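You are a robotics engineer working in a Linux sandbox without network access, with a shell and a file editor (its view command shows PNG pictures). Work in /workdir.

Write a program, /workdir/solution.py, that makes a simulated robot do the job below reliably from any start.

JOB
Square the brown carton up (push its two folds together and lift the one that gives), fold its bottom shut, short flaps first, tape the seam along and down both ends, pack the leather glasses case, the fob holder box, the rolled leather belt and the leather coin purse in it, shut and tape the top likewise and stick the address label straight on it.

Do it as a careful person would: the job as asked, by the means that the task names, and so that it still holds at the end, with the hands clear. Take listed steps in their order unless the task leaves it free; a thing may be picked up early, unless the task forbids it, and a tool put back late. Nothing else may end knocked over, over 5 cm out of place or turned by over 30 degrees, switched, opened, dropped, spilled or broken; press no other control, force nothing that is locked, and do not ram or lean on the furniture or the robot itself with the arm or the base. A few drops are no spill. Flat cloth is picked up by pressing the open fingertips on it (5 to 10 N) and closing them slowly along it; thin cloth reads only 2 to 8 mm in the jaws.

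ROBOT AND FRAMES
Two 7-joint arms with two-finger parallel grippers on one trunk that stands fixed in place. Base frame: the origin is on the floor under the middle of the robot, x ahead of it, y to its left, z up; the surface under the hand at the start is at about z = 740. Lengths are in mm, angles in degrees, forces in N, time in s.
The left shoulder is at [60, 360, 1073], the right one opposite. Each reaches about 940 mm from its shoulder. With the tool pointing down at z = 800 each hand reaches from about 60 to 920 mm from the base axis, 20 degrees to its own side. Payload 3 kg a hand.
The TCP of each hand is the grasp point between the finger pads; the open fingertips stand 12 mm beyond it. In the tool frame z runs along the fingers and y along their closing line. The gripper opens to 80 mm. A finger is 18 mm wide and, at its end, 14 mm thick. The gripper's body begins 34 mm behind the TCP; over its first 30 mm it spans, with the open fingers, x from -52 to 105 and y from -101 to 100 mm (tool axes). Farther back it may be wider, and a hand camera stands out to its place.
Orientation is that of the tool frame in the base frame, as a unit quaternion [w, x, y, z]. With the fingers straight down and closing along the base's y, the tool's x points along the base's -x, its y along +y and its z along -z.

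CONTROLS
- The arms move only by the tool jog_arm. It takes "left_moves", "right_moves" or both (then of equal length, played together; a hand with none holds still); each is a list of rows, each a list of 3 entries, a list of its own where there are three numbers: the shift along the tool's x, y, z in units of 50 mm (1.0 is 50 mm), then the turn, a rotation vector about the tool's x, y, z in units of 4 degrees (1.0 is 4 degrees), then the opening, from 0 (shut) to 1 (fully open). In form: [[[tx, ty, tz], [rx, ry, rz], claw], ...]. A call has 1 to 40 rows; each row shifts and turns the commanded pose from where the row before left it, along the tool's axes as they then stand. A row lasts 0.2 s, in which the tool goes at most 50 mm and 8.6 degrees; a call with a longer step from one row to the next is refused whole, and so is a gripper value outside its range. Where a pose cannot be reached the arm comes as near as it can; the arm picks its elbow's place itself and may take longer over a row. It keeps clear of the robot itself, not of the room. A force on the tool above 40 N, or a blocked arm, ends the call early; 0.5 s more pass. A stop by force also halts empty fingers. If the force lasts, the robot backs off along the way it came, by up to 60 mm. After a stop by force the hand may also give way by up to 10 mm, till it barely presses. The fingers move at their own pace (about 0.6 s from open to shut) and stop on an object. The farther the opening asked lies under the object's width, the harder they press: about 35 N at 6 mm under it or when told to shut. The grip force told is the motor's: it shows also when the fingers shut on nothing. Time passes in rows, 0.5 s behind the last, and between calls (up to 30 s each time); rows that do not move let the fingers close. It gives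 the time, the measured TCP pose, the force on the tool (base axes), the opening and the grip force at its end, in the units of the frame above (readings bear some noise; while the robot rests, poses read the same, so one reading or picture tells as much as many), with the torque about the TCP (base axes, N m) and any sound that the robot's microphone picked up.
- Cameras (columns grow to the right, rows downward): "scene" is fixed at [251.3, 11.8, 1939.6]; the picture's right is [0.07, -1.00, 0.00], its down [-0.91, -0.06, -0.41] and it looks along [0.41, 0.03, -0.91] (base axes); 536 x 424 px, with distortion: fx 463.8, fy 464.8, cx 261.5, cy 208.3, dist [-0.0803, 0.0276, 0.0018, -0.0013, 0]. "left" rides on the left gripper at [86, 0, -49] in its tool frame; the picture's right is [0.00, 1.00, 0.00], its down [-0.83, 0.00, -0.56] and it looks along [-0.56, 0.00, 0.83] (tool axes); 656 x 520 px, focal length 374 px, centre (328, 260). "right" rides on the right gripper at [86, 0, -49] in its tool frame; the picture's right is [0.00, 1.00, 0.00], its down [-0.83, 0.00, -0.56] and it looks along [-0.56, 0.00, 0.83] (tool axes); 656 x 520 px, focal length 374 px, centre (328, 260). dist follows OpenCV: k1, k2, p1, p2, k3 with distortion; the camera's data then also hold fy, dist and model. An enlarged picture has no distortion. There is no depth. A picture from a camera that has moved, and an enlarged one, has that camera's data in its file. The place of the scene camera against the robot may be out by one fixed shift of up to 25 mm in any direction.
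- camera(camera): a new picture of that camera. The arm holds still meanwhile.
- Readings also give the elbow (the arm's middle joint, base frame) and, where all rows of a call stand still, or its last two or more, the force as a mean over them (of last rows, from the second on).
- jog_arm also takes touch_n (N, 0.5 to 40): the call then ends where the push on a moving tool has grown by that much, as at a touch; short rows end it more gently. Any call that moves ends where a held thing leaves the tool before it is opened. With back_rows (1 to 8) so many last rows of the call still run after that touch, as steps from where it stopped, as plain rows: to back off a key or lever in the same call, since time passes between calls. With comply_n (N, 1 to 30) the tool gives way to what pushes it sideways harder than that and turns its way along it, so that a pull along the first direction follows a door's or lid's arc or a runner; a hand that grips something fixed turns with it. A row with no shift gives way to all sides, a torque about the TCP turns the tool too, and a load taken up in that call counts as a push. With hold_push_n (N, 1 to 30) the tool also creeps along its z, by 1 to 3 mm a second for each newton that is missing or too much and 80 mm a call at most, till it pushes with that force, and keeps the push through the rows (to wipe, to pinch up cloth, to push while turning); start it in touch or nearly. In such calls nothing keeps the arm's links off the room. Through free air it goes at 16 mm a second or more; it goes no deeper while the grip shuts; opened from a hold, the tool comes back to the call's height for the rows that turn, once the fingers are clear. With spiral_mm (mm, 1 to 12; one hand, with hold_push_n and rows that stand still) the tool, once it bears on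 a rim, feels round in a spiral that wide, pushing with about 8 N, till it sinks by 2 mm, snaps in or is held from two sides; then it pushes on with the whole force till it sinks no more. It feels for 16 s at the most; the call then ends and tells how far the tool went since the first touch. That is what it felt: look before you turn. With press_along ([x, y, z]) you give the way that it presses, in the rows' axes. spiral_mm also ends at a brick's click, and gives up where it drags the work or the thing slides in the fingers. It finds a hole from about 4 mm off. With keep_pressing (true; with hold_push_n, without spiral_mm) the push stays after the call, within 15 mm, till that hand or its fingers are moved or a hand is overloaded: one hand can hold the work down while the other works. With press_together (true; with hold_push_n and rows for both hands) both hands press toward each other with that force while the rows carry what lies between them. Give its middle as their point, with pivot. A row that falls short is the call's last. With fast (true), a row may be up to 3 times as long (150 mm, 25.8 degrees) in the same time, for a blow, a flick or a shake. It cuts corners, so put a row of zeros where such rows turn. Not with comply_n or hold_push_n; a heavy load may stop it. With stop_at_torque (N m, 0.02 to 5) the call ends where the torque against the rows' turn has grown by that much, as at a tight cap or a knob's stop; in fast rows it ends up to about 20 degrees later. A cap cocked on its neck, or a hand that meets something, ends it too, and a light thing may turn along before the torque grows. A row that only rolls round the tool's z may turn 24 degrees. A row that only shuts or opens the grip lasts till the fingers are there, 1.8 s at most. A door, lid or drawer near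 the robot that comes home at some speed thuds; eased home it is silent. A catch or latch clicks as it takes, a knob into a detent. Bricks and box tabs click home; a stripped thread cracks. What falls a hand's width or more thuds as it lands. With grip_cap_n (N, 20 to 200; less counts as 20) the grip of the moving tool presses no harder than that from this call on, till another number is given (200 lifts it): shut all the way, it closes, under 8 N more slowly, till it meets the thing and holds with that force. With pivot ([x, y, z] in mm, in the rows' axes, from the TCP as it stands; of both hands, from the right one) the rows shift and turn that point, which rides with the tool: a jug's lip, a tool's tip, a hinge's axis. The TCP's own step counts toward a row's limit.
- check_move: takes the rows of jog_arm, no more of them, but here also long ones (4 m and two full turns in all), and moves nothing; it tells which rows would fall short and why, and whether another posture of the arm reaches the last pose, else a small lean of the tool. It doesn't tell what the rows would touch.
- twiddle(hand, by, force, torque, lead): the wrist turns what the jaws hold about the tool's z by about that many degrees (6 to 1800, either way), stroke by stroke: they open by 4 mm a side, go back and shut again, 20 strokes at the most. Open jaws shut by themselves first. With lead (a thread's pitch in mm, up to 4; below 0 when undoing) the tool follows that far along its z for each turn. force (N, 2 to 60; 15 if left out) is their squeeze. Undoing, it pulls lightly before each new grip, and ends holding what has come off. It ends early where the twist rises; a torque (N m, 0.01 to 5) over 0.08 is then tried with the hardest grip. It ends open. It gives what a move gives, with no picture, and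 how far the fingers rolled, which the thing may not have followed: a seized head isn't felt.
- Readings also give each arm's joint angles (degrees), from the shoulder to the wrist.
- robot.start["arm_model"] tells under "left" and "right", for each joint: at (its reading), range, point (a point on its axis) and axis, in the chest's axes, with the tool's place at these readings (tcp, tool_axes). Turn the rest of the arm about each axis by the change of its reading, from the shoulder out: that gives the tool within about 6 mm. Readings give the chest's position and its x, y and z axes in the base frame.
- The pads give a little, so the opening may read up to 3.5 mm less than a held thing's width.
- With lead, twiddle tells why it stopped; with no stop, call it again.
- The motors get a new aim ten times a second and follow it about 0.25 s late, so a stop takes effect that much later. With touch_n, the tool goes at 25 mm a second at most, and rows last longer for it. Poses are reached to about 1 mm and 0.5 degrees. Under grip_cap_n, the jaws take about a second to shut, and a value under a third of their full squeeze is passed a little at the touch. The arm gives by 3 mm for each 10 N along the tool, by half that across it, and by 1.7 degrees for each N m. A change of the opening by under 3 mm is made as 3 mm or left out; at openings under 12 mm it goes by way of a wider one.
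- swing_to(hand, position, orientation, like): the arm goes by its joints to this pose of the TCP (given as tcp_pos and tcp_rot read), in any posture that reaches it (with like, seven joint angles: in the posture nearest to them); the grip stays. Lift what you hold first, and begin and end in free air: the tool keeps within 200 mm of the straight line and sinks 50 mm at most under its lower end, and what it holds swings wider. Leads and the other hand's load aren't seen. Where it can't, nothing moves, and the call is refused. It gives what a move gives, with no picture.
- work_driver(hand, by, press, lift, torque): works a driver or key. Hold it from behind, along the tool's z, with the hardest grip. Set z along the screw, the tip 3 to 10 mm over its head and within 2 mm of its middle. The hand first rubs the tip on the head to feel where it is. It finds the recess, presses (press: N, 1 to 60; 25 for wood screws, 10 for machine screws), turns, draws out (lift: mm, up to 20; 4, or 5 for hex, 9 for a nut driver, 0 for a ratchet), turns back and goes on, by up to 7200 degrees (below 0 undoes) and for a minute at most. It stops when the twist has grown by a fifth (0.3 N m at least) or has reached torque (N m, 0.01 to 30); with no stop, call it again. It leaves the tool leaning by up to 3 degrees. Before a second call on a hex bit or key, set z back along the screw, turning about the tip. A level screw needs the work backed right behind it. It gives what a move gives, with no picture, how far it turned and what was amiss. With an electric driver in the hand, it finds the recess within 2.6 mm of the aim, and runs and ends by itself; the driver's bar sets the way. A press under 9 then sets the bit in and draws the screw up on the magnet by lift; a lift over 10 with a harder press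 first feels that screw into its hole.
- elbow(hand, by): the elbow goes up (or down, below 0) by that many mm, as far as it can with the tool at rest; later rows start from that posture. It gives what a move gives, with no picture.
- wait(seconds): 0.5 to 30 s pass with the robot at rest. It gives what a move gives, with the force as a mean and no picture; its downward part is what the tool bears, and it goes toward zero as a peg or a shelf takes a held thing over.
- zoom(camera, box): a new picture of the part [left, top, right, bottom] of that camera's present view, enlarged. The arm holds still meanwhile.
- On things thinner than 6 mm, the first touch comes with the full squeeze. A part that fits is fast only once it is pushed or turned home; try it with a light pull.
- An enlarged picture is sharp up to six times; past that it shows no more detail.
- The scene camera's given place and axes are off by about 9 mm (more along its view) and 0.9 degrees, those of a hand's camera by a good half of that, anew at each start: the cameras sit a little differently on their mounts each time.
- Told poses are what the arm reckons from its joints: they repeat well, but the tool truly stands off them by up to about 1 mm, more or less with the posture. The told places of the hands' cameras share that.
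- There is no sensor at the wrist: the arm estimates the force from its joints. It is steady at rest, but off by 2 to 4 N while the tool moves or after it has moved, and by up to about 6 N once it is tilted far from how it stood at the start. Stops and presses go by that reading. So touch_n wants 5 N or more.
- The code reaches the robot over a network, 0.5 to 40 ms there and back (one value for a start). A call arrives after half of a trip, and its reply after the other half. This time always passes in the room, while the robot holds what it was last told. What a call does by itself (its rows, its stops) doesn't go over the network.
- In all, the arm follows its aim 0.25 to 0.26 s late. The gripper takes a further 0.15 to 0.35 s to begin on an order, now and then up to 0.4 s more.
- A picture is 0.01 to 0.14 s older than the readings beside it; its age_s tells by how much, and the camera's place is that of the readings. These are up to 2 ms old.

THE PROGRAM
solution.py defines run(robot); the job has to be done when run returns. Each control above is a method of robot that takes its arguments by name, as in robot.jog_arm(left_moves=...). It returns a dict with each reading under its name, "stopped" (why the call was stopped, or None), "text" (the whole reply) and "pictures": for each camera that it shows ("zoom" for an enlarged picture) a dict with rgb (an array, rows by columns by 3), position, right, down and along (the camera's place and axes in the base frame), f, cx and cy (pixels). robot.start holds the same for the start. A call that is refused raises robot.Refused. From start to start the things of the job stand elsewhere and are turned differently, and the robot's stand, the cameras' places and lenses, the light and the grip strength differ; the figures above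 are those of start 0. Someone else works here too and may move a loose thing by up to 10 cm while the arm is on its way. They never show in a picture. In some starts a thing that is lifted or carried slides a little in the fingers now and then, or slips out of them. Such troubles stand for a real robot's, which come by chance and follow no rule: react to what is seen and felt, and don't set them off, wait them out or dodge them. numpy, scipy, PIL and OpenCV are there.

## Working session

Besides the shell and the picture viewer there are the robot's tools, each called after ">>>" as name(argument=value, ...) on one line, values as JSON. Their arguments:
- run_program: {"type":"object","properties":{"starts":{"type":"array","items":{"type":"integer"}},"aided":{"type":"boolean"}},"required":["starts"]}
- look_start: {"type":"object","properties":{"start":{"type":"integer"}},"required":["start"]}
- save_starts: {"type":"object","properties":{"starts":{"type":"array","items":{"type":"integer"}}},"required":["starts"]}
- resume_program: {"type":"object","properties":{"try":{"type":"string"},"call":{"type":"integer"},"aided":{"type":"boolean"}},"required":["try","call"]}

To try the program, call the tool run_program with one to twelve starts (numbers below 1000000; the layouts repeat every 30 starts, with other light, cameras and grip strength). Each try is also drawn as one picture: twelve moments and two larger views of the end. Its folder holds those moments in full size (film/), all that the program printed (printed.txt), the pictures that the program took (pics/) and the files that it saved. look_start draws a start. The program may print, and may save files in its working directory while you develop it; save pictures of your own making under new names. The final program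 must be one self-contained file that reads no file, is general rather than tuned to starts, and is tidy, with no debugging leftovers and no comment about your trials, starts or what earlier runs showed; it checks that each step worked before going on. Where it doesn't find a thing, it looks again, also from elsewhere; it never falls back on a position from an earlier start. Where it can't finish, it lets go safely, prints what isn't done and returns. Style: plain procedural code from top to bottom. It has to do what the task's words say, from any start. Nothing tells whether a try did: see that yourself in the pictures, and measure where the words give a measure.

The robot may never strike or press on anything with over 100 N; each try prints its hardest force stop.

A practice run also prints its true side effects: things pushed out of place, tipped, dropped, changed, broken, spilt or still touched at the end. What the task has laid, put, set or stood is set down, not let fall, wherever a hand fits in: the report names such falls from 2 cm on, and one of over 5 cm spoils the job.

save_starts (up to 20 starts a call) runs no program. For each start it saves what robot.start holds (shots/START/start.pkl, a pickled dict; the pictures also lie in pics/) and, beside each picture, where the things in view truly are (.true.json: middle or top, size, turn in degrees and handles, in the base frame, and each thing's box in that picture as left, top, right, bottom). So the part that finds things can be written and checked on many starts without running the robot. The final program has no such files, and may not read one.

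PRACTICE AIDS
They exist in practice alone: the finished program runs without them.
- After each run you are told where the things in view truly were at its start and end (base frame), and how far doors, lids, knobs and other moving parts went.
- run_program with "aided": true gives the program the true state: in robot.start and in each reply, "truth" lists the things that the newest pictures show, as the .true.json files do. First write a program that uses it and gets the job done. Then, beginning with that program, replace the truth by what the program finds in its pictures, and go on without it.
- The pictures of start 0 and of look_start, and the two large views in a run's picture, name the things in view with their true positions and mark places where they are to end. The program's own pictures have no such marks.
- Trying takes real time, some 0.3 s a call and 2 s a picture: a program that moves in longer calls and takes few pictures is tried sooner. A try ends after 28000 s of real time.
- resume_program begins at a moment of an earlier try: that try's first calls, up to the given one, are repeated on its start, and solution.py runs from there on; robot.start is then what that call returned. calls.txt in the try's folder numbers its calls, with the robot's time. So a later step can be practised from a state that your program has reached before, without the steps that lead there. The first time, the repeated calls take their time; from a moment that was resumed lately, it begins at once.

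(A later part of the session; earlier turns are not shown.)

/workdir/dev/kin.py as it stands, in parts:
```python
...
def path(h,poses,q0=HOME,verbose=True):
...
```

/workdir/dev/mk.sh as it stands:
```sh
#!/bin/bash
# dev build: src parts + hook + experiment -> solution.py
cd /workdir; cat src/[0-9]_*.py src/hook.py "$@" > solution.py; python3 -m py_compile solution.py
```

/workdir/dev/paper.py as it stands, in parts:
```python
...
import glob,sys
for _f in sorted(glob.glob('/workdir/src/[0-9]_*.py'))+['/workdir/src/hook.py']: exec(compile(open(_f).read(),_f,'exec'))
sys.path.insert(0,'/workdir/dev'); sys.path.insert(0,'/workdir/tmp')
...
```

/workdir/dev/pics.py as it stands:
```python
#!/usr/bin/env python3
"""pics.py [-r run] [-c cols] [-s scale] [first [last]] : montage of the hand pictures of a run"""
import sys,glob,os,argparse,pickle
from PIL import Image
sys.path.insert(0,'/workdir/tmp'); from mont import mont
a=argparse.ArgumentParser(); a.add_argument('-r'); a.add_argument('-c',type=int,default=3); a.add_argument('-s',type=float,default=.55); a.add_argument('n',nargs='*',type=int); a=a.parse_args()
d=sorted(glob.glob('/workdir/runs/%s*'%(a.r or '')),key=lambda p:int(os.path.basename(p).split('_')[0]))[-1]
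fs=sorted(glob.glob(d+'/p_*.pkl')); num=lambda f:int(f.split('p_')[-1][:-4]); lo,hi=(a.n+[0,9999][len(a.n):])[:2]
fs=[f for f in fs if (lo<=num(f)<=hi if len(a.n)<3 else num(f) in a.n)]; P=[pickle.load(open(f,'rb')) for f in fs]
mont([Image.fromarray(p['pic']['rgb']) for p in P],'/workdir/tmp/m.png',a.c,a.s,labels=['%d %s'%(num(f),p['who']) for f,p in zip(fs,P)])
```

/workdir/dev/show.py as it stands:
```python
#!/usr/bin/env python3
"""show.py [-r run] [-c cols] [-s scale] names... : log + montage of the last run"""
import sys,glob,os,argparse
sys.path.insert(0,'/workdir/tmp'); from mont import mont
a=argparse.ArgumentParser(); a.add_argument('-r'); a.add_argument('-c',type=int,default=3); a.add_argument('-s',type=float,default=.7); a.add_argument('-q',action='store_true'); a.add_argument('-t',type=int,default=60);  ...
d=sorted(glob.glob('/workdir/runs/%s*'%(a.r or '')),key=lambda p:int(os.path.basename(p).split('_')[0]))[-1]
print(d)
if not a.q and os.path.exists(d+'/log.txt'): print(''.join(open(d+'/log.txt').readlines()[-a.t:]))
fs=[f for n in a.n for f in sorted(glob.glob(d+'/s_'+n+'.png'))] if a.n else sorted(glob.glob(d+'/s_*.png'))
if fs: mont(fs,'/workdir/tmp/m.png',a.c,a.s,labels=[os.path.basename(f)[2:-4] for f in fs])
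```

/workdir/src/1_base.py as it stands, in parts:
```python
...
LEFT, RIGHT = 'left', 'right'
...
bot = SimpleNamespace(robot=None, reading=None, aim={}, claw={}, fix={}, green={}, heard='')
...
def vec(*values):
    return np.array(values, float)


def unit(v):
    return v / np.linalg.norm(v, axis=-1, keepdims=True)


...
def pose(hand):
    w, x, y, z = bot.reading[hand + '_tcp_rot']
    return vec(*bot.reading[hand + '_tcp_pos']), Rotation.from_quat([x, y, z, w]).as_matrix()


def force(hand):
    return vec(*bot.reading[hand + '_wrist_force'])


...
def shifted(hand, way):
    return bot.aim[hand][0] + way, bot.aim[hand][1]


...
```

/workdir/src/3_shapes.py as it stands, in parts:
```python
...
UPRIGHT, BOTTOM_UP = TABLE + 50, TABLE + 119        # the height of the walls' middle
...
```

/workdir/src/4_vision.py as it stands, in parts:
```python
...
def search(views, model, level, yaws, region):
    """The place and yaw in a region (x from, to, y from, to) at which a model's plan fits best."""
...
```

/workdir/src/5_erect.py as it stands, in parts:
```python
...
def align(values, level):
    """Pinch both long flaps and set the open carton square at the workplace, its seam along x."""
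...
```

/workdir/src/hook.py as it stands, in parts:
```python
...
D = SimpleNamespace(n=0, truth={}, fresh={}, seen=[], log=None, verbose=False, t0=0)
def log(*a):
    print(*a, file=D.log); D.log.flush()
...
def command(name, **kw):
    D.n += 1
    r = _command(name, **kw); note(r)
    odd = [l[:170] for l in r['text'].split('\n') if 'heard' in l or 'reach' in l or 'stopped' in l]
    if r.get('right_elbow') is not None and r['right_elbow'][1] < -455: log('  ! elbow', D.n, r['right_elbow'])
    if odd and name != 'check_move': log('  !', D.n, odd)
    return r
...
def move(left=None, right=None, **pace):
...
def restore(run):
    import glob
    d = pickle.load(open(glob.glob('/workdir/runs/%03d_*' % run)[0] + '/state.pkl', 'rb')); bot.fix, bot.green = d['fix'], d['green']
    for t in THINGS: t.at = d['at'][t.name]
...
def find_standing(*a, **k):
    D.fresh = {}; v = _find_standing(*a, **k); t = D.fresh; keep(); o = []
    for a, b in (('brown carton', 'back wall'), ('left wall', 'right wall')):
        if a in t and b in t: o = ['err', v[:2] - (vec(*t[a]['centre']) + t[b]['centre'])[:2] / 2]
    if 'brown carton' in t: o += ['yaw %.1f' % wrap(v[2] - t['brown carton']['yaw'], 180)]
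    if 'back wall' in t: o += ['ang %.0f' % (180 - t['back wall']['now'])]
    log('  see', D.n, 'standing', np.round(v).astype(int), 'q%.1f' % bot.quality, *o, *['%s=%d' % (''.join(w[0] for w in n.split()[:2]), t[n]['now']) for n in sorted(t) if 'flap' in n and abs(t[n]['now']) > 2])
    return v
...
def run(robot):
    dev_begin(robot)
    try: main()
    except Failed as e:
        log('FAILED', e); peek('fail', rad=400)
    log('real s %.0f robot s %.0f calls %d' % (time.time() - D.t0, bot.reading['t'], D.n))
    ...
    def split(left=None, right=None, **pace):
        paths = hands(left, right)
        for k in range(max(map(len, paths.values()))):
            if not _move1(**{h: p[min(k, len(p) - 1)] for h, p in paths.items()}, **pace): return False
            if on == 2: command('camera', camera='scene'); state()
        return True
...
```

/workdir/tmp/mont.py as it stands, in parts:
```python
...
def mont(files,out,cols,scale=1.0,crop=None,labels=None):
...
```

>>> run_program(starts=[0,1,6], aided=true)

```text
start 0: the program ran to its end; ended at 186 s after 99 calls; force stops 1, the hardest at 41 N; side effects: carton left bottom is still touched; carton right bottom is still touched; picture: runs/088_start0/film.png
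truly, at the start (base frame, mm): leather glasses case middle [831.0, 333.0, 761.0], turned -95.0 degrees; brown carton inside top [676.0, 53.0, 813.0], turned -82.0 degrees; fob holder box middle [736.0, 336.0, 763.0], turned -88.0 degrees; rolled leather belt middle [642.0, 389.0, 760.0], turned 118.0 degrees; leather coin purse middle [642.0, 289.0, 757.0], turned -4.0 degrees; address label middle [746.0, -430.0, 815.0], turned -55.0 degrees; brown carton back bottom flap middle [653.0, -91.0, 751.0], turned to 0.0 degrees (shut 90.0, open 0.0); brown carton back wall middle [736.0, -80.0, 751.0], turned to 178.0 degrees (shut 90.0, open 0.0); red tape gun middle [732.0, -251.0, 769.0], turned 1.0 degrees; brown carton front bottom flap middle [634.0, 47.0, 742.0], turned to 0.0 degrees (shut 90.0, open 0.0); brown carton left bottom flap middle [634.0, 78.0, 748.0], turned to 0.0 degrees (shut 90.0, open 0.0); brown carton back top flap middle [819.0, -68.0, 751.0], turned to 0.0 degrees (shut 90.0, open 0.0); brown carton left wall middle [713.0, 89.0, 748.0], turned to 2.0 degrees (shut 90.0, open 0.0)
truly, at the end (base frame, mm): brown carton middle [669.0, 31.0, 859.0], turned 173.0 degrees; leather glasses case middle [831.0, 333.0, 761.0], turned -95.0 degrees; brown carton inside top [660.0, -41.0, 901.0], turned 173.0 degrees; fob holder box middle [736.0, 336.0, 763.0], turned -88.0 degrees; rolled leather belt middle [642.0, 389.0, 760.0], turned 118.0 degrees; leather coin purse middle [642.0, 289.0, 757.0], turned -4.0 degrees; address label middle [746.0, -430.0, 815.0], turned -55.0 degrees; brown carton right bottom flap middle [583.0, -35.0, 918.0], turned to 65.9 degrees (shut 90.0, open 0.0); brown carton left bottom flap middle [722.0,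 -44.0, 918.0], turned to 65.4 degrees (shut 90.0, open 0.0); brown carton right wall middle [551.0, -27.0, 859.0], turned to 83.3 degrees (shut 90.0, open 0.0); brown carton left wall middle [754.0, -52.0, 859.0], turned to 83.3 degrees (shut 90.0, open 0.0); brown carton back bottom flap middle [635.0, -115.0, 942.0], turned to -9.8 degrees (shut 90.0, open 0.0); brown carton front bottom flap middle [670.0, 36.0, 942.0], turned to -9.5 degrees (shut 90.0, open 0.0); brown carton right top flap middle [551.0, -27.0, 779.0], turned to 0.1 degrees (shut 90.0, open 0.0); brown carton back wall middle [636.0, -109.0, 859.0], turned to 96.7 degrees (shut 90.0, open 0.0); brown carton left top flap middle [754.0, -52.0, 779.0], turned to 0.0 degrees (shut 90.0, open 0.0)
truly, parts that move: brown carton back bottom flap turns from 90 (shut) to 0 (open) degrees: 0 at the start, -9.8 to 0.2 on the way, -9.8 at the end; brown carton back wall turns from 90 (shut) to 0 (open) degrees: 178 at the start, 45 to 178 on the way, 96.7 at the end; brown carton front bottom flap turns from 90 (shut) to 0 (open) degrees: 0 at the start, -9.5 to 0.1 on the way, -9.5 at the end; brown carton left bottom flap turns from 90 (shut) to 0 (open) degrees: 0 at the start, 0 to 65.4 on the way, 65.4 at the end; brown carton back top flap turns from 90 (shut) to 0 (open) degrees: 0 at the start, 0 to 0.3 on the way, 0.3 at the end; brown carton left wall turns from 90 (shut) to 0 (open) degrees: 2 at the start, 2 to 135 on the way, 83.3 at the end; brown carton left top flap turns from 90 (shut) to 0 (open) degrees: 0 at the start, 0 to 0 on the way, 0 at the end; brown carton front top flap turns from 90 (shut) to 0 (open) degrees: 0 at the start, 0 to 1.7 on the way, 0.5 at the end

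start 1: the program ran to its end; ended at 181 s after 97 calls; force stops 0; side effects: none; picture: runs/088_start1/film.png
truly, at the start (base frame, mm): brown carton middle [688.0, 81.0, 742.0], turned -68.0 degrees; leather glasses case middle [832.0, 339.0, 761.0], turned -87.0 degrees; brown carton inside top [649.0, 65.0, 813.0], turned -68.0 degrees; fob holder box middle [738.0, 329.0, 763.0], turned -80.0 degrees; rolled leather belt middle [638.0, 369.0, 760.0], turned 126.0 degrees; leather coin purse middle [651.0, 270.0, 757.0], turned 4.0 degrees; address label middle [783.0, -413.0, 815.0], turned -104.0 degrees; brown carton back bottom flap middle [662.0, -80.0, 751.0], turned to 0.0 degrees (shut 90.0, open 0.0); brown carton right bottom flap middle [676.0, -107.0, 744.0], turned to -0.0 degrees (shut 90.0, open 0.0); brown carton front bottom flap middle [610.0, 50.0, 742.0], turned to 0.0 degrees (shut 90.0, open 0.0); red tape gun middle [732.0, -253.0, 769.0], turned 2.0 degrees; brown carton back wall middle [739.0, -50.0, 751.0], turned to 178.0 degrees (shut 90.0, open 0.0); brown carton left bottom flap middle [603.0, 79.0, 748.0], turned to 0.0 degrees (shut 90.0, open 0.0); order board middle [738.0, 329.0, 743.0], turned -84.0 degrees; brown carton left wall middle [677.0, 109.0, 748.0], turned to 2.0 degrees (shut 90.0, open 0.0); brown carton back top flap middle [817.0, -19.0, 751.0], turned to 0.0 degrees (shut 90.0, open 0.0)
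truly, at the end (base frame, mm): brown carton middle [648.0, 36.0, 859.0], turned -180.0 degrees; leather glasses case middle [832.0, 339.0, 761.0], turned -87.0 degrees; brown carton inside top [649.0, -35.0, 901.0], turned -180.0 degrees; fob holder box middle [738.0, 329.0, 763.0], turned -80.0 degrees; rolled leather belt middle [638.0, 369.0, 760.0], turned 126.0 degrees; leather coin purse middle [651.0, 270.0, 757.0], turned 4.0 degrees; address label middle [783.0, -413.0, 815.0], turned -104.0 degrees; brown carton back bottom flap middle [639.0, -107.0, 943.0], turned to 0.3 degrees (shut 90.0, open 0.0); brown carton right bottom flap middle [542.0, -35.0, 939.0], turned to -0.0 degrees (shut 90.0, open 0.0); brown carton front bottom flap middle [648.0, 36.0, 943.0], turned to 0.1 degrees (shut 90.0, open 0.0); brown carton left bottom flap middle [746.0, -35.0, 939.0], turned to 0.0 degrees (shut 90.0, open 0.0); brown carton back wall middle [639.0, -107.0, 859.0], turned to 94.0 degrees (shut 90.0, open 0.0); brown carton right wall middle [542.0, -36.0, 859.0], turned to 86.0 degrees (shut 90.0, open 0.0); brown carton left wall middle [746.0, -35.0, 859.0], turned to 86.0 degrees (shut 90.0, open 0.0); brown carton back top flap middle [639.0, -107.0, 775.0], turned to 0.7 degrees (shut 90.0, open 0.0); order board middle [738.0, 329.0, 743.0], turned -84.0 degrees
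truly, parts that move: brown carton back bottom flap turns from 90 (shut) to 0 (open) degrees: 0 at the start, -6.7 to 0.3 on the way, 0.3 at the end; brown carton right bottom flap turns from 90 (shut) to 0 (open) degrees: -0 at the start, -0 to -0 on the way, -0 at the end; brown carton front bottom flap turns from 90 (shut) to 0 (open) degrees: 0 at the start, 0 to 0.1 on the way, 0.1 at the end; brown carton back wall turns from 90 (shut) to 0 (open) degrees: 178 at the start, 45 to 178 on the way, 94 at the end; brown carton left bottom flap turns from 90 (shut) to 0 (open) degrees: 0 at the start, 0 to 0 on the way, 0 at the end; brown carton left wall turns from 90 (shut) to 0 (open) degrees: 2 at the start, 2 to 135 on the way, 86 at the end; brown carton back top flap turns from 90 (shut) to 0 (open) degrees: 0 at the start, 0 to 0.7 on the way, 0.7 at the end; brown carton left top flap turns from 90 (shut) to 0 (open) degrees: 0 at the start, 0 to 0 on the way, -0 at the end

start 6: the program ran to its end; ended at 46 s after 36 calls; force stops 1, the hardest at 40 N; side effects: carton left is still touched; picture: runs/088_start6/film.png
truly, at the start (base frame, mm): brown carton middle [710.0, 84.0, 742.0], turned -113.0 degrees; leather glasses case middle [835.0, 342.0, 761.0], turned -94.0 degrees; brown carton inside top [671.0, 100.0, 813.0], turned -113.0 degrees; fob holder box middle [740.0, 345.0, 763.0], turned -87.0 degrees; rolled leather belt middle [646.0, 397.0, 760.0], turned 119.0 degrees; leather coin purse middle [647.0, 297.0, 757.0], turned -3.0 degrees; address label middle [788.0, -418.0, 815.0], turned -120.0 degrees; brown carton right bottom flap middle [570.0, -42.0, 744.0], turned to -0.0 degrees (shut 90.0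, open 0.0); brown carton back bottom flap middle [578.0, -13.0, 751.0], turned to 0.0 degrees (shut 90.0, open 0.0); brown carton back wall middle [656.0, -45.0, 751.0], turned to 178.0 degrees (shut 90.0, open 0.0); order board middle [740.0, 345.0, 743.0], turned -91.0 degrees; brown carton left bottom flap middle [648.0, 142.0, 748.0], turned to 0.0 degrees (shut 90.0, open 0.0); brown carton back top flap middle [733.0, -78.0, 751.0], turned to 0.0 degrees (shut 90.0, open 0.0); brown carton front bottom flap middle [632.0, 116.0, 742.0], turned to 0.0 degrees (shut 90.0, open 0.0); brown carton left wall middle [721.0, 111.0, 748.0], turned to 2.0 degrees (shut 90.0, open 0.0); red tape gun middle [728.0, -249.0, 769.0], turned -1.0 degrees
truly, at the end (base frame, mm): brown carton middle [710.0, 83.0, 742.0], turned -113.0 degrees; leather glasses case middle [835.0, 342.0, 761.0], turned -94.0 degrees; brown carton inside top [671.0, 100.0, 813.0], turned -113.0 degrees; fob holder box middle [740.0, 345.0, 763.0], turned -87.0 degrees; rolled leather belt middle [646.0, 397.0, 760.0], turned 119.0 degrees; leather coin purse middle [647.0, 297.0, 757.0], turned -3.0 degrees; address label middle [788.0, -418.0, 815.0], turned -120.0 degrees; brown carton back wall middle [656.0, -46.0, 751.0], turned to 178.0 degrees (shut 90.0, open 0.0); brown carton left wall middle [722.0, 111.0, 748.0], turned to 2.0 degrees (shut 90.0, open 0.0); brown carton back bottom flap middle [579.0, -13.0, 751.0], turned to 0.0 degrees (shut 90.0, open 0.0); brown carton left bottom flap middle [648.0, 142.0, 748.0], turned to 0.0 degrees (shut 90.0, open 0.0); brown carton back top flap middle [733.0, -78.0, 751.0], turned to 0.0 degrees (shut 90.0, open 0.0); brown carton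 left top flap middle [796.0, 80.0, 748.0], turned to 0.0 degrees (shut 90.0, open 0.0); brown carton front bottom flap middle [633.0, 116.0, 742.0], turned to 0.0 degrees (shut 90.0, open 0.0); brown carton front top flap middle [787.0, 51.0, 742.0], turned to 0.0 degrees (shut 90.0, open 0.0); order board middle [740.0, 345.0, 743.0], turned -91.0 degrees
truly, parts that move: brown carton right bottom flap turns from 90 (shut) to 0 (open) degrees: -0 at the start, -0 to -0 on the way, -0 at the end; brown carton back bottom flap turns from 90 (shut) to 0 (open) degrees: 0 at the start, 0 to 0 on the way, 0 at the end; brown carton back wall turns from 90 (shut) to 0 (open) degrees: 178 at the start, 178 to 178 on the way, 178 at the end; brown carton left bottom flap turns from 90 (shut) to 0 (open) degrees: 0 at the start, 0 to 0 on the way, 0 at the end; brown carton back top flap turns from 90 (shut) to 0 (open) degrees: 0 at the start, 0 to 0 on the way, 0 at the end; brown carton front bottom flap turns from 90 (shut) to 0 (open) degrees: 0 at the start, 0 to 0 on the way, 0 at the end; brown carton left wall turns from 90 (shut) to 0 (open) degrees: 2 at the start, 2 to 2 on the way, 2 at the end; brown carton left top flap turns from 90 (shut) to 0 (open) degrees: 0 at the start, 0 to 0 on the way, 0 at the end
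```

```bash
cd /workdir; for r in 088 089 090; do python3 dev/show.py -r $r -t 70 | cut -c1-190; done
```

```text
/workdir/runs/088_start6
  see 28 order board [738.5 344.9  -1.3] q1.8 err [-1.5 -0.1 -0.3]
  see 28 tape gun [ 727.  -248.9   -0.5] q1.5 err [-1.   0.1  0.5]
  see 33 lying [708.1  83.1 -22.7   2.7] q1.7 err [-1.9 -0.9  0.3  0.7]
  ! 35 ['stopped in row 7 (right hand): the force on the tool passed its limit at 40 N (the readings are from after the stop); the commanded pose is now the measured one']
  FAIL slide_flat:588 [ 16  53   1  85  -2  42 -72] [ 26  51   5  88  -6  41 -57] [739.3 158.2 760.8] [667.1 -13.2 763.8] F [0.3 0.4 1.2] [ 0.6 -0.7  0.4]
FAILED stopped in row 7 (right hand): the force on the tool passed its limit at 40 N (the readings are from after the stop); the commanded pose is now the measured one
  ## 36 fail @710,83,742 y-113.0 t0 bw=178
real s 35 robot s 46 calls 36
Traceback (most recent call last):
  File "/workdir/dev/show.py", line 6, in <module>
    d=sorted(glob.glob('/workdir/runs/%s*'%(a.r or '')),key=lambda p:int(os.path.basename(p).split('_')[0]))[-1]
      ~~~~~~~~~~~~~~~~~~~~~~~~~~~~~~~~~~~~~~~~~~~~~~~~~~~~~~~~~~~~~~~~~~~~~~~~~~~~~~~~~~~~~~~~~~~~~~~~~~~~~~^^^^
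IndexError: list index out of range
Traceback (most recent call last):
  File "/workdir/dev/show.py", line 6, in <module>
    d=sorted(glob.glob('/workdir/runs/%s*'%(a.r or '')),key=lambda p:int(os.path.basename(p).split('_')[0]))[-1]
      ~~~~~~~~~~~~~~~~~~~~~~~~~~~~~~~~~~~~~~~~~~~~~~~~~~~~~~~~~~~~~~~~~~~~~~~~~~~~~~~~~~~~~~~~~~~~~~~~~~~~~~^^^^
IndexError: list index out of range
```

```bash
cd /workdir; cat > dev/show.py <<'E'
#!/usr/bin/env python3
"""show.py [-r run[_startN]] [-t lines] [-c cols] [-s scale] [-g regex] names... : logs + montage of the last run (all its starts)"""
import sys,glob,os,argparse,re
sys.path.insert(0,'/workdir/tmp'); from mont import mont
a=argparse.ArgumentParser(); a.add_argument('-r'); a.add_argument('-g'); a.add_argument('-c',type=int,default=3); a.add_argument('-s',type=float,default=.7); a.add_argument('-q',action='store_true'); a.add_argument('-t',type=int,default=60); a.add_argument('n',nargs='*'); a=a.parse_args()
r=a.r or max(os.path.basename(p)[:3] for p in glob.glob('/workdir/runs/[0-9]*'))
ds=sorted(glob.glob('/workdir/runs/'+(r if '_' in r else r+'_*'))); fs=[]
for d in ds:
    print('==',os.path.basename(d))
    if not a.q and os.path.exists(d+'/log.txt'):
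        L=[re.sub(r' \(the readings.*|; the commanded pose.*','',re.sub(r'(?<=\S) +',' ',l.rstrip()))[:200] for l in open(d+'/log.txt') if not a.g or re.search(a.g,l)]
        print('\n'.join(L[-a.t:]))
    fs+=[f for n in a.n or ['*'] for f in sorted(glob.glob(d+'/s_'+n+'.png'))]
if fs: mont(fs,'/workdir/tmp/m.png',a.c,a.s,labels=[f.split('/')[-2][4:]+' '+os.path.basename(f)[2:-4] for f in fs])
E
sed -i "s#^d=sorted(glob.glob('/workdir/runs/%s\*'%(a.r or ''))#d=sorted(glob.glob('/workdir/runs/%s'%((a.r or '')+'*'*('_' not in (a.r or ''))))#" dev/pics.py; python3 dev/show.py
```

```text
== 088_start0
  see 28 order board [735.7 337.9 -1.6] q1.8 err [-0.3 1.9 0.4]
  see 28 tape gun [ 731.5 -249.5 1.7] q1.6 err [-0.5 1.5 0.7]
  see 33 lying [716.9 59.2 7.7 2.9] q1.8 err [-0.1 0.2 -0.3 0.9]
35 slide_flat:588 l (706 140 760) e(-0 -0 5) F(-3 3 12) o0
35 slide_flat:588 r (732 -45 765) e(1 0 6) F(-3 2 8) o0
36 slide_flat:589 l (613 179 760) e(1 -1 6) F(4 -1 11) o0
36 slide_flat:589 r (615 -7 765) e(3 0 6) F(2 -2 8) o0
  see 42 lying [616.7 96.6 1.5 2.2] q1.6 err [-100.3 37.6 -6.5 0.2]
45 push_folds:613 l (603 206 755) e(1 8 0) F(-2 16 4) o0
45 push_folds:613 r (613 -152 774) e(2 -7 -1) F(-2 -13 -1) o0
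46 push_folds:614 l (606 86 758) e(1 3 2) F(2 8 4) o0
46 push_folds:614 r (613 -170 894) e(1 -2 2) F(-1 -6 4) o0
  see 53 lying [619.8 50.8 1.7 30.9] q1.6 err [-97.2 -8.2 -6.3 0.4]
60 stand_up:661 r (687 -0 963) e(1 -0 4) F(-3 -1 7) o3
61 stand_up:662 r (687 -0 963) e(1 -0 4) F(-3 0 1) o32
  see 67 standing [643 -5 -90 38 0 0 1 1] q1.7 err [0.7 0.2] yaw 0.0 ang 38
  see 82 standing [646 1 43 91 1 1 0 0] q1.5 err [-0.3 0.7] yaw 0.1 ang 91
  see 94 standing [648 -35 1 90 2 1 1 0] q1.5 err [1. 0.9] yaw 0.5 ang 90
  ! 98 ['stopped in row 20 (right hand): the force on the tool passed its limit at 41 N
  FAIL fold_short_flaps:771 [ 35 17 3 123 12 29 -62] [ 13 46 8 72 16 60 -80] [537.6 -18.7 928.7] [766.9 -71. 931.3] F [-3. 5.9 8.9] [ 2.8 -6.7 5.2]
FAILED stopped in row 20 (right hand): the force on the tool passed its limit at 41 N
  ## 99 fail @669,31,859 y173.0 t90 bbf=-9 bw=96 fbf=-9 lbf=65 rbf=65
real s 156 robot s 186 calls 99
== 088_start1
  see 28 order board [737.6 328.9 6. ] q1.8 err [-0.4 -0.1 -0. ]
  see 28 tape gun [ 732.7 -252.2 2.6] q1.6 err [0.7 0.8 0.6]
  see 33 lying [688. 79.8 21.4 2.6] q1.7 err [ 0. -1.2 -0.6 0.6]
35 slide_flat:588 l (658 156 760) e(0 -0 5) F(-4 2 10) o0
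35 slide_flat:588 r (727 -18 764) e(1 -0 6) F(-4 1 6) o0
36 slide_flat:589 l (614 159 760) e(2 -1 5) F(2 -1 8) o0
36 slide_flat:589 r (615 -26 765) e(3 1 6) F(3 0 7) o0
  see 42 lying [620.1 76.1 2.3 2.4] q1.6 err [-67.9 -4.9 -19.7 0.4]
45 push_folds:613 l (604 186 754) e(0 8 -1) F(0 14 -1) o0
45 push_folds:613 r (619 -172 774) e(1 -7 -0) F(0 -14 0) o0
46 push_folds:614 l (610 65 758) e(1 3 2) F(1 6 2) o0
46 push_folds:614 r (620 -191 893) e(1 -3 1) F(0 -6 1) o0
  see 53 lying [623.3 29.4 1.9 31. ] q1.6 err [-64.7 -51.6 -20.1 1.2]
60 stand_up:661 r (687 1 963) e(0 1 4) F(-0 -0 6) o3
61 stand_up:662 r (687 1 963) e(0 1 4) F(-0 0 2) o32
  see 67 standing [643 -5 90 37 0 0 0 1] q1.7 err [ 0.6 -0.6] yaw -0.2 ang 38
75 squeeze_standing:688 l (677 83 869) e(1 2 0) F(5 6 -2) o0
  see 82 standing [645 0 45 92 1 2 0 0] q1.5 err [-0.2 -0.7] yaw -0.5 ang 91
  see 94 standing [645 -36 1 86 3 1 1 0] q1.4 err [ 1.3 -0.5] yaw 0.5 ang 86
FAILED swing_to was refused: it found no way there; nothing moved
  ## 97 fail @648,36,859 y-180.0 t90 bw=94
real s 154 robot s 181 calls 97
== 088_start6
  see 28 order board [738.5 344.9 -1.3] q1.8 err [-1.5 -0.1 -0.3]
  see 28 tape gun [ 727. -248.9 -0.5] q1.5 err [-1. 0.1 0.5]
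  see 33 lying [708.1 83.1 -22.7 2.7] q1.7 err [-1.9 -0.9 0.3 0.7]
  ! 35 ['stopped in row 7 (right hand): the force on the tool passed its limit at 40 N
  FAIL slide_flat:588 [ 16 53 1 85 -2 42 -72] [ 26 51 5 88 -6 41 -57] [739.3 158.2 760.8] [667.1 -13.2 763.8] F [0.3 0.4 1.2] [ 0.6 -0.7 0.4]
FAILED stopped in row 7 (right hand): the force on the tool passed its limit at 40 N
  ## 36 fail @710,83,742 y-113.0 t0 bw=178
real s 35 robot s 46 calls 36
```

View /workdir/tmp/m.png

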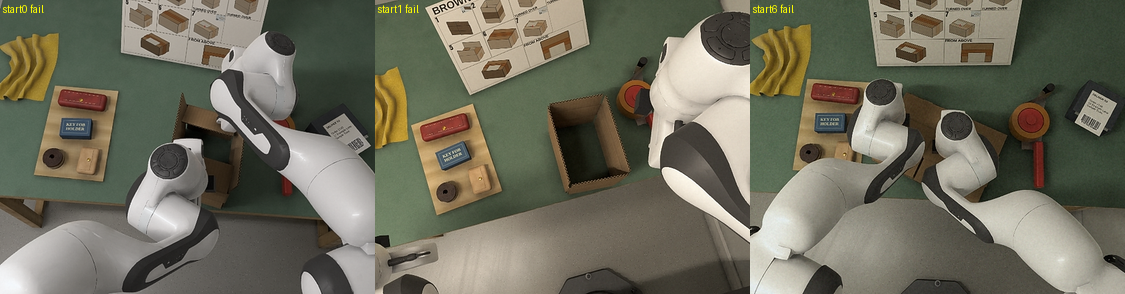

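```bash
cd /workdir; sed -n 68,97p runs/088_start1/calls.txt | tr '\n' ';'; cat > dev/x3.py <<'E'
def ang(tag):
    command('camera',camera='scene'); log(tag,bot.reading['t'],[180-D.truth['back wall']['now']] if 'back wall' in D.seen else [D.truth[n]['now'] for n in D.seen if n in('left wall','right wall')], force(LEFT),force(RIGHT))
def main():
    restore('088_start1')
    ang('held')
    command('wait',seconds=30); ang('held30')
    a=unit((bot.aim[LEFT][0]-bot.aim[RIGHT][0])*vec(1,1,0))
    for k in range(4):
        move(left=shifted(LEFT,25*a),right=shifted(RIGHT,-25*a),step=6); ang('back')
    for k in range(3):
        command('wait',seconds=20); ang('rest')
    v=find_standing(BOTTOM_UP,vec(648,0,45,91,0,0,0,0))
    v=align(v,BOTTOM_UP); ang('aligned')
    for k in range(3):
        command('wait',seconds=20); ang('rest')
E
python3 - <<'E'
s=open('/workdir/src/hook.py').read()
s=s.replace("""glob.glob('/workdir/runs/%03d_*' % run)[0]""","""glob.glob('/workdir/runs/' + (run if isinstance(run, str) else '%03d_*' % run))[0]""")
open('/workdir/src/hook.py','w').write(s)
E
dev/mk.sh dev/x3.py
```

```text
68 120.1 s swing_to;69 123.1 s swing_to;70 125.2 s swing_to;71 127.8 s swing_to;72 129.9 s jog_arm;73 131.3 s jog_arm;74 139.8 s jog_arm;75 141.6 s jog_arm;76 145.5 s jog_arm;77 147.4 s jog_arm;78 149.7 s jog_arm;79 152.5 s swing_to;80 155.3 s swing_to;81 155.3 s camera;82 155.4 s camera;83 157.7 s jog_arm;84 161.1 s jog_arm;85 162.6 s jog_arm;86 164.5 s jog_arm;87 169.2 s jog_arm;88 171.0 s jog_arm;89 172.3 s jog_arm;90 174.2 s jog_arm;91 176.1 s swing_to;92 178.1 s swing_to;93 178.2 s camera;94 178.2 s camera;95 181.2 s swing_to;96 181.3 s zoom;
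```

>>> resume_program(try="088_start1", call=75, aided=true)

```text
start 1: the program ran to its end; ended at 327 s after 36 calls; force stops 0; side effects: none; picture: runs/089_start1/film.png
truly, at the start (base frame, mm): brown carton middle [688.0, 81.0, 742.0], turned -68.0 degrees; leather glasses case middle [832.0, 339.0, 761.0], turned -87.0 degrees; brown carton inside top [649.0, 65.0, 813.0], turned -68.0 degrees; fob holder box middle [738.0, 329.0, 763.0], turned -80.0 degrees; rolled leather belt middle [638.0, 369.0, 760.0], turned 126.0 degrees; leather coin purse middle [651.0, 270.0, 757.0], turned 4.0 degrees; address label middle [783.0, -413.0, 815.0], turned -104.0 degrees; brown carton back bottom flap middle [662.0, -80.0, 751.0], turned to 0.0 degrees (shut 90.0, open 0.0); brown carton right bottom flap middle [676.0, -107.0, 744.0], turned to -0.0 degrees (shut 90.0, open 0.0); brown carton front bottom flap middle [610.0, 50.0, 742.0], turned to 0.0 degrees (shut 90.0, open 0.0); red tape gun middle [732.0, -253.0, 769.0], turned 2.0 degrees; brown carton back wall middle [739.0, -50.0, 751.0], turned to 178.0 degrees (shut 90.0, open 0.0); brown carton left bottom flap middle [603.0, 79.0, 748.0], turned to 0.0 degrees (shut 90.0, open 0.0); order board middle [738.0, 329.0, 743.0], turned -84.0 degrees; brown carton left wall middle [677.0, 109.0, 748.0], turned to 2.0 degrees (shut 90.0, open 0.0); brown carton back top flap middle [817.0, -19.0, 751.0], turned to 0.0 degrees (shut 90.0, open 0.0)
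truly, at the end (base frame, mm): brown carton middle [649.0, 37.0, 859.0], turned 180.0 degrees; leather glasses case middle [832.0, 339.0, 761.0], turned -87.0 degrees; brown carton inside top [649.0, -35.0, 901.0], turned 180.0 degrees; fob holder box middle [738.0, 329.0, 763.0], turned -80.0 degrees; rolled leather belt middle [638.0, 369.0, 760.0], turned 126.0 degrees; leather coin purse middle [651.0, 270.0, 757.0], turned 4.0 degrees; address label middle [783.0, -413.0, 815.0], turned -104.0 degrees; brown carton back bottom flap middle [647.0, -107.0, 943.0], turned to 0.1 degrees (shut 90.0, open 0.0); brown carton front bottom flap middle [649.0, 37.0, 943.0], turned to 0.2 degrees (shut 90.0, open 0.0); brown carton right bottom flap middle [546.0, -35.0, 939.0], turned to -0.0 degrees (shut 90.0, open 0.0); brown carton left bottom flap middle [750.0, -35.0, 939.0], turned to 0.0 degrees (shut 90.0, open 0.0); brown carton back wall middle [647.0, -107.0, 859.0], turned to 91.0 degrees (shut 90.0, open 0.0); brown carton right wall middle [546.0, -35.0, 859.0], turned to 89.0 degrees (shut 90.0, open 0.0); brown carton left wall middle [750.0, -35.0, 859.0], turned to 89.0 degrees (shut 90.0, open 0.0); brown carton back top flap middle [647.0, -106.0, 775.0], turned to 0.4 degrees (shut 90.0, open 0.0); brown carton front top flap middle [649.0, 37.0, 775.0], turned to 0.4 degrees (shut 90.0, open 0.0)
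truly, parts that move: brown carton back bottom flap turns from 90 (shut) to 0 (open) degrees: 0 at the start, -6.7 to 0.3 on the way, 0.1 at the end; brown carton right bottom flap turns from 90 (shut) to 0 (open) degrees: -0 at the start, -0 to -0 on the way, -0 at the end; brown carton front bottom flap turns from 90 (shut) to 0 (open) degrees: 0 at the start, 0 to 0.2 on the way, 0.2 at the end; brown carton back wall turns from 90 (shut) to 0 (open) degrees: 178 at the start, 45 to 178 on the way, 91 at the end; brown carton left bottom flap turns from 90 (shut) to 0 (open) degrees: 0 at the start, 0 to 0 on the way, 0 at the end; brown carton left wall turns from 90 (shut) to 0 (open) degrees: 2 at the start, 2 to 135 on the way, 89 at the end; brown carton back top flap turns from 90 (shut) to 0 (open) degrees: 0 at the start, 0 to 0.4 on the way, 0.4 at the end; brown carton left top flap turns from 90 (shut) to 0 (open) degrees: 0 at the start, 0 to 0 on the way, -0 at the end
```

```bash
cd /workdir; python3 dev/show.py
```

```text
== 089_start1
held 141.6 [135.0] [ 5. 5.8 -1.5] [ 0.2 -5.7 0.4]
held30 172.2 [135.0] [ 5. 5.7 -1.5] [ 0.3 -5.7 0.4]
back 173.8 [115.3] [ 3.9 0.3 -3. ] [ 0.5 -1.2 0. ]
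6 main:1413 l (693 128 869) e(-1 -2 0) F(4 1 -1) o0
back 175.4 [97.4] [ 4.1 1.3 -0.9] [ 0.4 -0.5 0.5]
8 main:1413 l (700 151 868) e(-2 -3 -0) F(4 2 -2) o0
back 177.1 [97.4] [ 3.6 1.5 -1.9] [ 0.4 -1.2 0.4]
10 main:1413 l (708 174 868) e(-2 -3 -0) F(5 0 -1) o0
back 178.9 [97.4] [ 5.1 0.4 -0.8] [ 1.7 -0.3 1.7]
rest 199.4 [97.4] [ 5.1 0.5 -0.9] [ 1.6 -0.3 1.5]
rest 220.0 [97.4] [ 5.1 0.4 -0.8] [ 1.5 -0.5 1.6]
rest 240.6 [97.4] [ 5. 0.4 -0.7] [ 1.5 -0.4 1.5]
18 withdraw:522 l (658 237 1060) e(-2 -3 0) F(4 0 -2) o80
  see 22 standing [642 -2 32 98 2 0 1 1] q1.4 err [-0.2 -1.4] yaw -0.4 ang 97
aligned 265.2 [89.0] [ 0.3 -0.2 -1.1] [-0.8 -0.9 -0.7]
rest 285.8 [89.0] [ 0.2 -0.2 -0.9] [-0.8 -1. -0.6]
rest 306.4 [89.0] [ 0.2 -0.2 -0.8] [-0.6 -0.8 -0.7]
rest 327.0 [89.0] [ 0.2 0. -0.9] [-0.7 -0.8 -0.7]
real s 129 robot s 327 calls 36
```

```bash
cd /workdir; cat > dev/x3.py <<'E'
def ang(tag):
    command('camera',camera='scene'); log(tag,bot.reading['t'],[180-D.truth['back wall']['now']] if 'back wall' in D.seen else [D.truth[n]['now'] for n in D.seen if n in('left wall','right wall')], force(LEFT),force(RIGHT))
def main():
    global move
    restore('088_start1')
    a=unit((bot.aim[LEFT][0]-bot.aim[RIGHT][0])*vec(1,1,0))
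    for k in range(3):
        move(left=shifted(LEFT,25*a),right=shifted(RIGHT,-25*a),step=6); ang('back')
    v=find_standing(BOTTOM_UP,vec(648,0,45,91,0,0,0,0))
    m=move
    def move(*a,**k):
        r=m(*a,**k); ang('al'); log('    ',pose(LEFT)[0]-bot.aim[LEFT][0],pose(RIGHT)[0]-bot.aim[RIGHT][0]); return r
    v=align(v,BOTTOM_UP)
E
dev/mk.sh dev/x3.py
```

```text
(no output)
```

>>> resume_program(try="088_start1", call=75, aided=true)

```text
start 1: the program ran to its end; ended at 171 s after 25 calls; force stops 0; side effects: none; picture: runs/090_start1/film.png
truly, at the start (base frame, mm): brown carton middle [688.0, 81.0, 742.0], turned -68.0 degrees; leather glasses case middle [832.0, 339.0, 761.0], turned -87.0 degrees; brown carton inside top [649.0, 65.0, 813.0], turned -68.0 degrees; fob holder box middle [738.0, 329.0, 763.0], turned -80.0 degrees; rolled leather belt middle [638.0, 369.0, 760.0], turned 126.0 degrees; leather coin purse middle [651.0, 270.0, 757.0], turned 4.0 degrees; address label middle [783.0, -413.0, 815.0], turned -104.0 degrees; brown carton back bottom flap middle [662.0, -80.0, 751.0], turned to 0.0 degrees (shut 90.0, open 0.0); brown carton right bottom flap middle [676.0, -107.0, 744.0], turned to -0.0 degrees (shut 90.0, open 0.0); brown carton front bottom flap middle [610.0, 50.0, 742.0], turned to 0.0 degrees (shut 90.0, open 0.0); red tape gun middle [732.0, -253.0, 769.0], turned 2.0 degrees; brown carton back wall middle [739.0, -50.0, 751.0], turned to 178.0 degrees (shut 90.0, open 0.0); brown carton left bottom flap middle [603.0, 79.0, 748.0], turned to 0.0 degrees (shut 90.0, open 0.0); order board middle [738.0, 329.0, 743.0], turned -84.0 degrees; brown carton left wall middle [677.0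, 109.0, 748.0], turned to 2.0 degrees (shut 90.0, open 0.0); brown carton back top flap middle [817.0, -19.0, 751.0], turned to 0.0 degrees (shut 90.0, open 0.0)
truly, at the end (base frame, mm): brown carton middle [648.0, 37.0, 859.0], turned -180.0 degrees; leather glasses case middle [832.0, 339.0, 761.0], turned -87.0 degrees; brown carton inside top [648.0, -35.0, 901.0], turned -180.0 degrees; fob holder box middle [738.0, 329.0, 763.0], turned -80.0 degrees; rolled leather belt middle [638.0, 369.0, 760.0], turned 126.0 degrees; leather coin purse middle [651.0, 270.0, 757.0], turned 4.0 degrees; address label middle [783.0, -413.0, 815.0], turned -104.0 degrees; brown carton back bottom flap middle [636.0, -106.0, 943.0], turned to 0.2 degrees (shut 90.0, open 0.0); brown carton front bottom flap middle [648.0, 37.0, 943.0], turned to -0.1 degrees (shut 90.0, open 0.0); brown carton left bottom flap middle [744.0, -35.0, 939.0], turned to 0.0 degrees (shut 90.0, open 0.0); brown carton right bottom flap middle [540.0, -35.0, 939.0], turned to -0.0 degrees (shut 90.0, open 0.0); brown carton back wall middle [636.0, -107.0, 859.0], turned to 95.2 degrees (shut 90.0, open 0.0); brown carton left wall middle [744.0, -35.0, 859.0], turned to 84.8 degrees (shut 90.0, open 0.0); brown carton right wall middle [540.0, -35.0, 859.0], turned to 84.8 degrees (shut 90.0, open 0.0); brown carton back top flap middle [636.0, -106.0, 775.0], turned to 0.3 degrees (shut 90.0, open 0.0); brown carton front top flap middle [648.0, 36.0, 775.0], turned to 0.6 degrees (shut 90.0, open 0.0)
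truly, parts that move: brown carton back bottom flap turns from 90 (shut) to 0 (open) degrees: 0 at the start, 0 to 0.2 on the way, 0.2 at the end; brown carton right bottom flap turns from 90 (shut) to 0 (open) degrees: -0 at the start, -0 to -0 on the way, -0 at the end; brown carton front bottom flap turns from 90 (shut) to 0 (open) degrees: 0 at the start, -0.2 to 0 on the way, -0.1 at the end; brown carton back wall turns from 90 (shut) to 0 (open) degrees: 178 at the start, 45 to 178 on the way, 95.2 at the end; brown carton left bottom flap turns from 90 (shut) to 0 (open) degrees: 0 at the start, 0 to 0 on the way, 0 at the end; brown carton left wall turns from 90 (shut) to 0 (open) degrees: 2 at the start, 2 to 135 on the way, 84.8 at the end; brown carton back top flap turns from 90 (shut) to 0 (open) degrees: 0 at the start, 0 to 0.4 on the way, 0.3 at the end; brown carton right wall turns from 90 (shut) to 0 (open) degrees: 135 at the start, 84.8 to 135 on the way, 84.8 at the end
```

```bash
cd /workdir; python3 dev/show.py
```

```text
== 090_start1
1 main:1412 l (684 104 869) e(-2 -2 0) F(4 2 -2) o0
back 143.1 [115.5] [ 4.4 1.5 -1.9] [-0.4 -1.5 -0.6]
3 main:1412 l (692 128 869) e(-2 -2 0) F(4 1 -2) o0
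back 144.7 [92.2] [ 3.7 1.2 -2.1] [ 1. -0.1 1.1]
5 main:1412 l (700 152 869) e(-2 -2 0) F(3 0 -0) o0
back 146.3 [90.8] [ 2.6 0.1 -0.5] [1.9 1. 2. ]
7 withdraw:522 l (658 237 1060) e(-2 -3 -0) F(4 0 -2) o80
  see 11 standing [645 -1 33 91 2 0 1 1] q1.4 err [ 0.6 -0.3] yaw -0.5 ang 91
al 157.0 [90.8] [ 0.3 -0.5 0. ] [-1. 0.2 0.3]
     [ 0.4 1.1 -0.3] [ 0.2 -0.8 -0.1]
al 160.2 [90.8] [ 0.4 -0.5 -0.7] [-0.1 0. -1.7]
     [-0.8 -0.1 0.4] [0.8 0.2 0.5]
al 161.8 [90.8] [ 0.2 -0.4 -0.6] [-1.1 -0.8 1. ]
     [-0.1 0.1 0.3] [-0.1 -0.1 0.2]
al 163.6 [86.1] [ 0.4 -0.3 -0.7] [-1.3 -1.3 0.5]
     [0.1 0.2 0.1] [ 0.2 -0.2 -0.3]
al 168.0 [84.8] [0.4 1. 1.1] [-1. 0.2 1.3]
     [0.3 0.7 1.1] [-0.3 0.1 0.7]
al 169.8 [84.8] [-0.8 -0.9 -1.4] [-0.1 -0.1 -1. ]
     [0.4 0.7 0.1] [-0.3 0. -0.2]
al 171.2 [84.8] [ 0.2 0.1 -1.5] [ 0.6 -0.2 -1.8]
     [-0.1 0.5 -0.1] [ 0.3 -0.9 -0.1]
real s 33 robot s 171 calls 25
```

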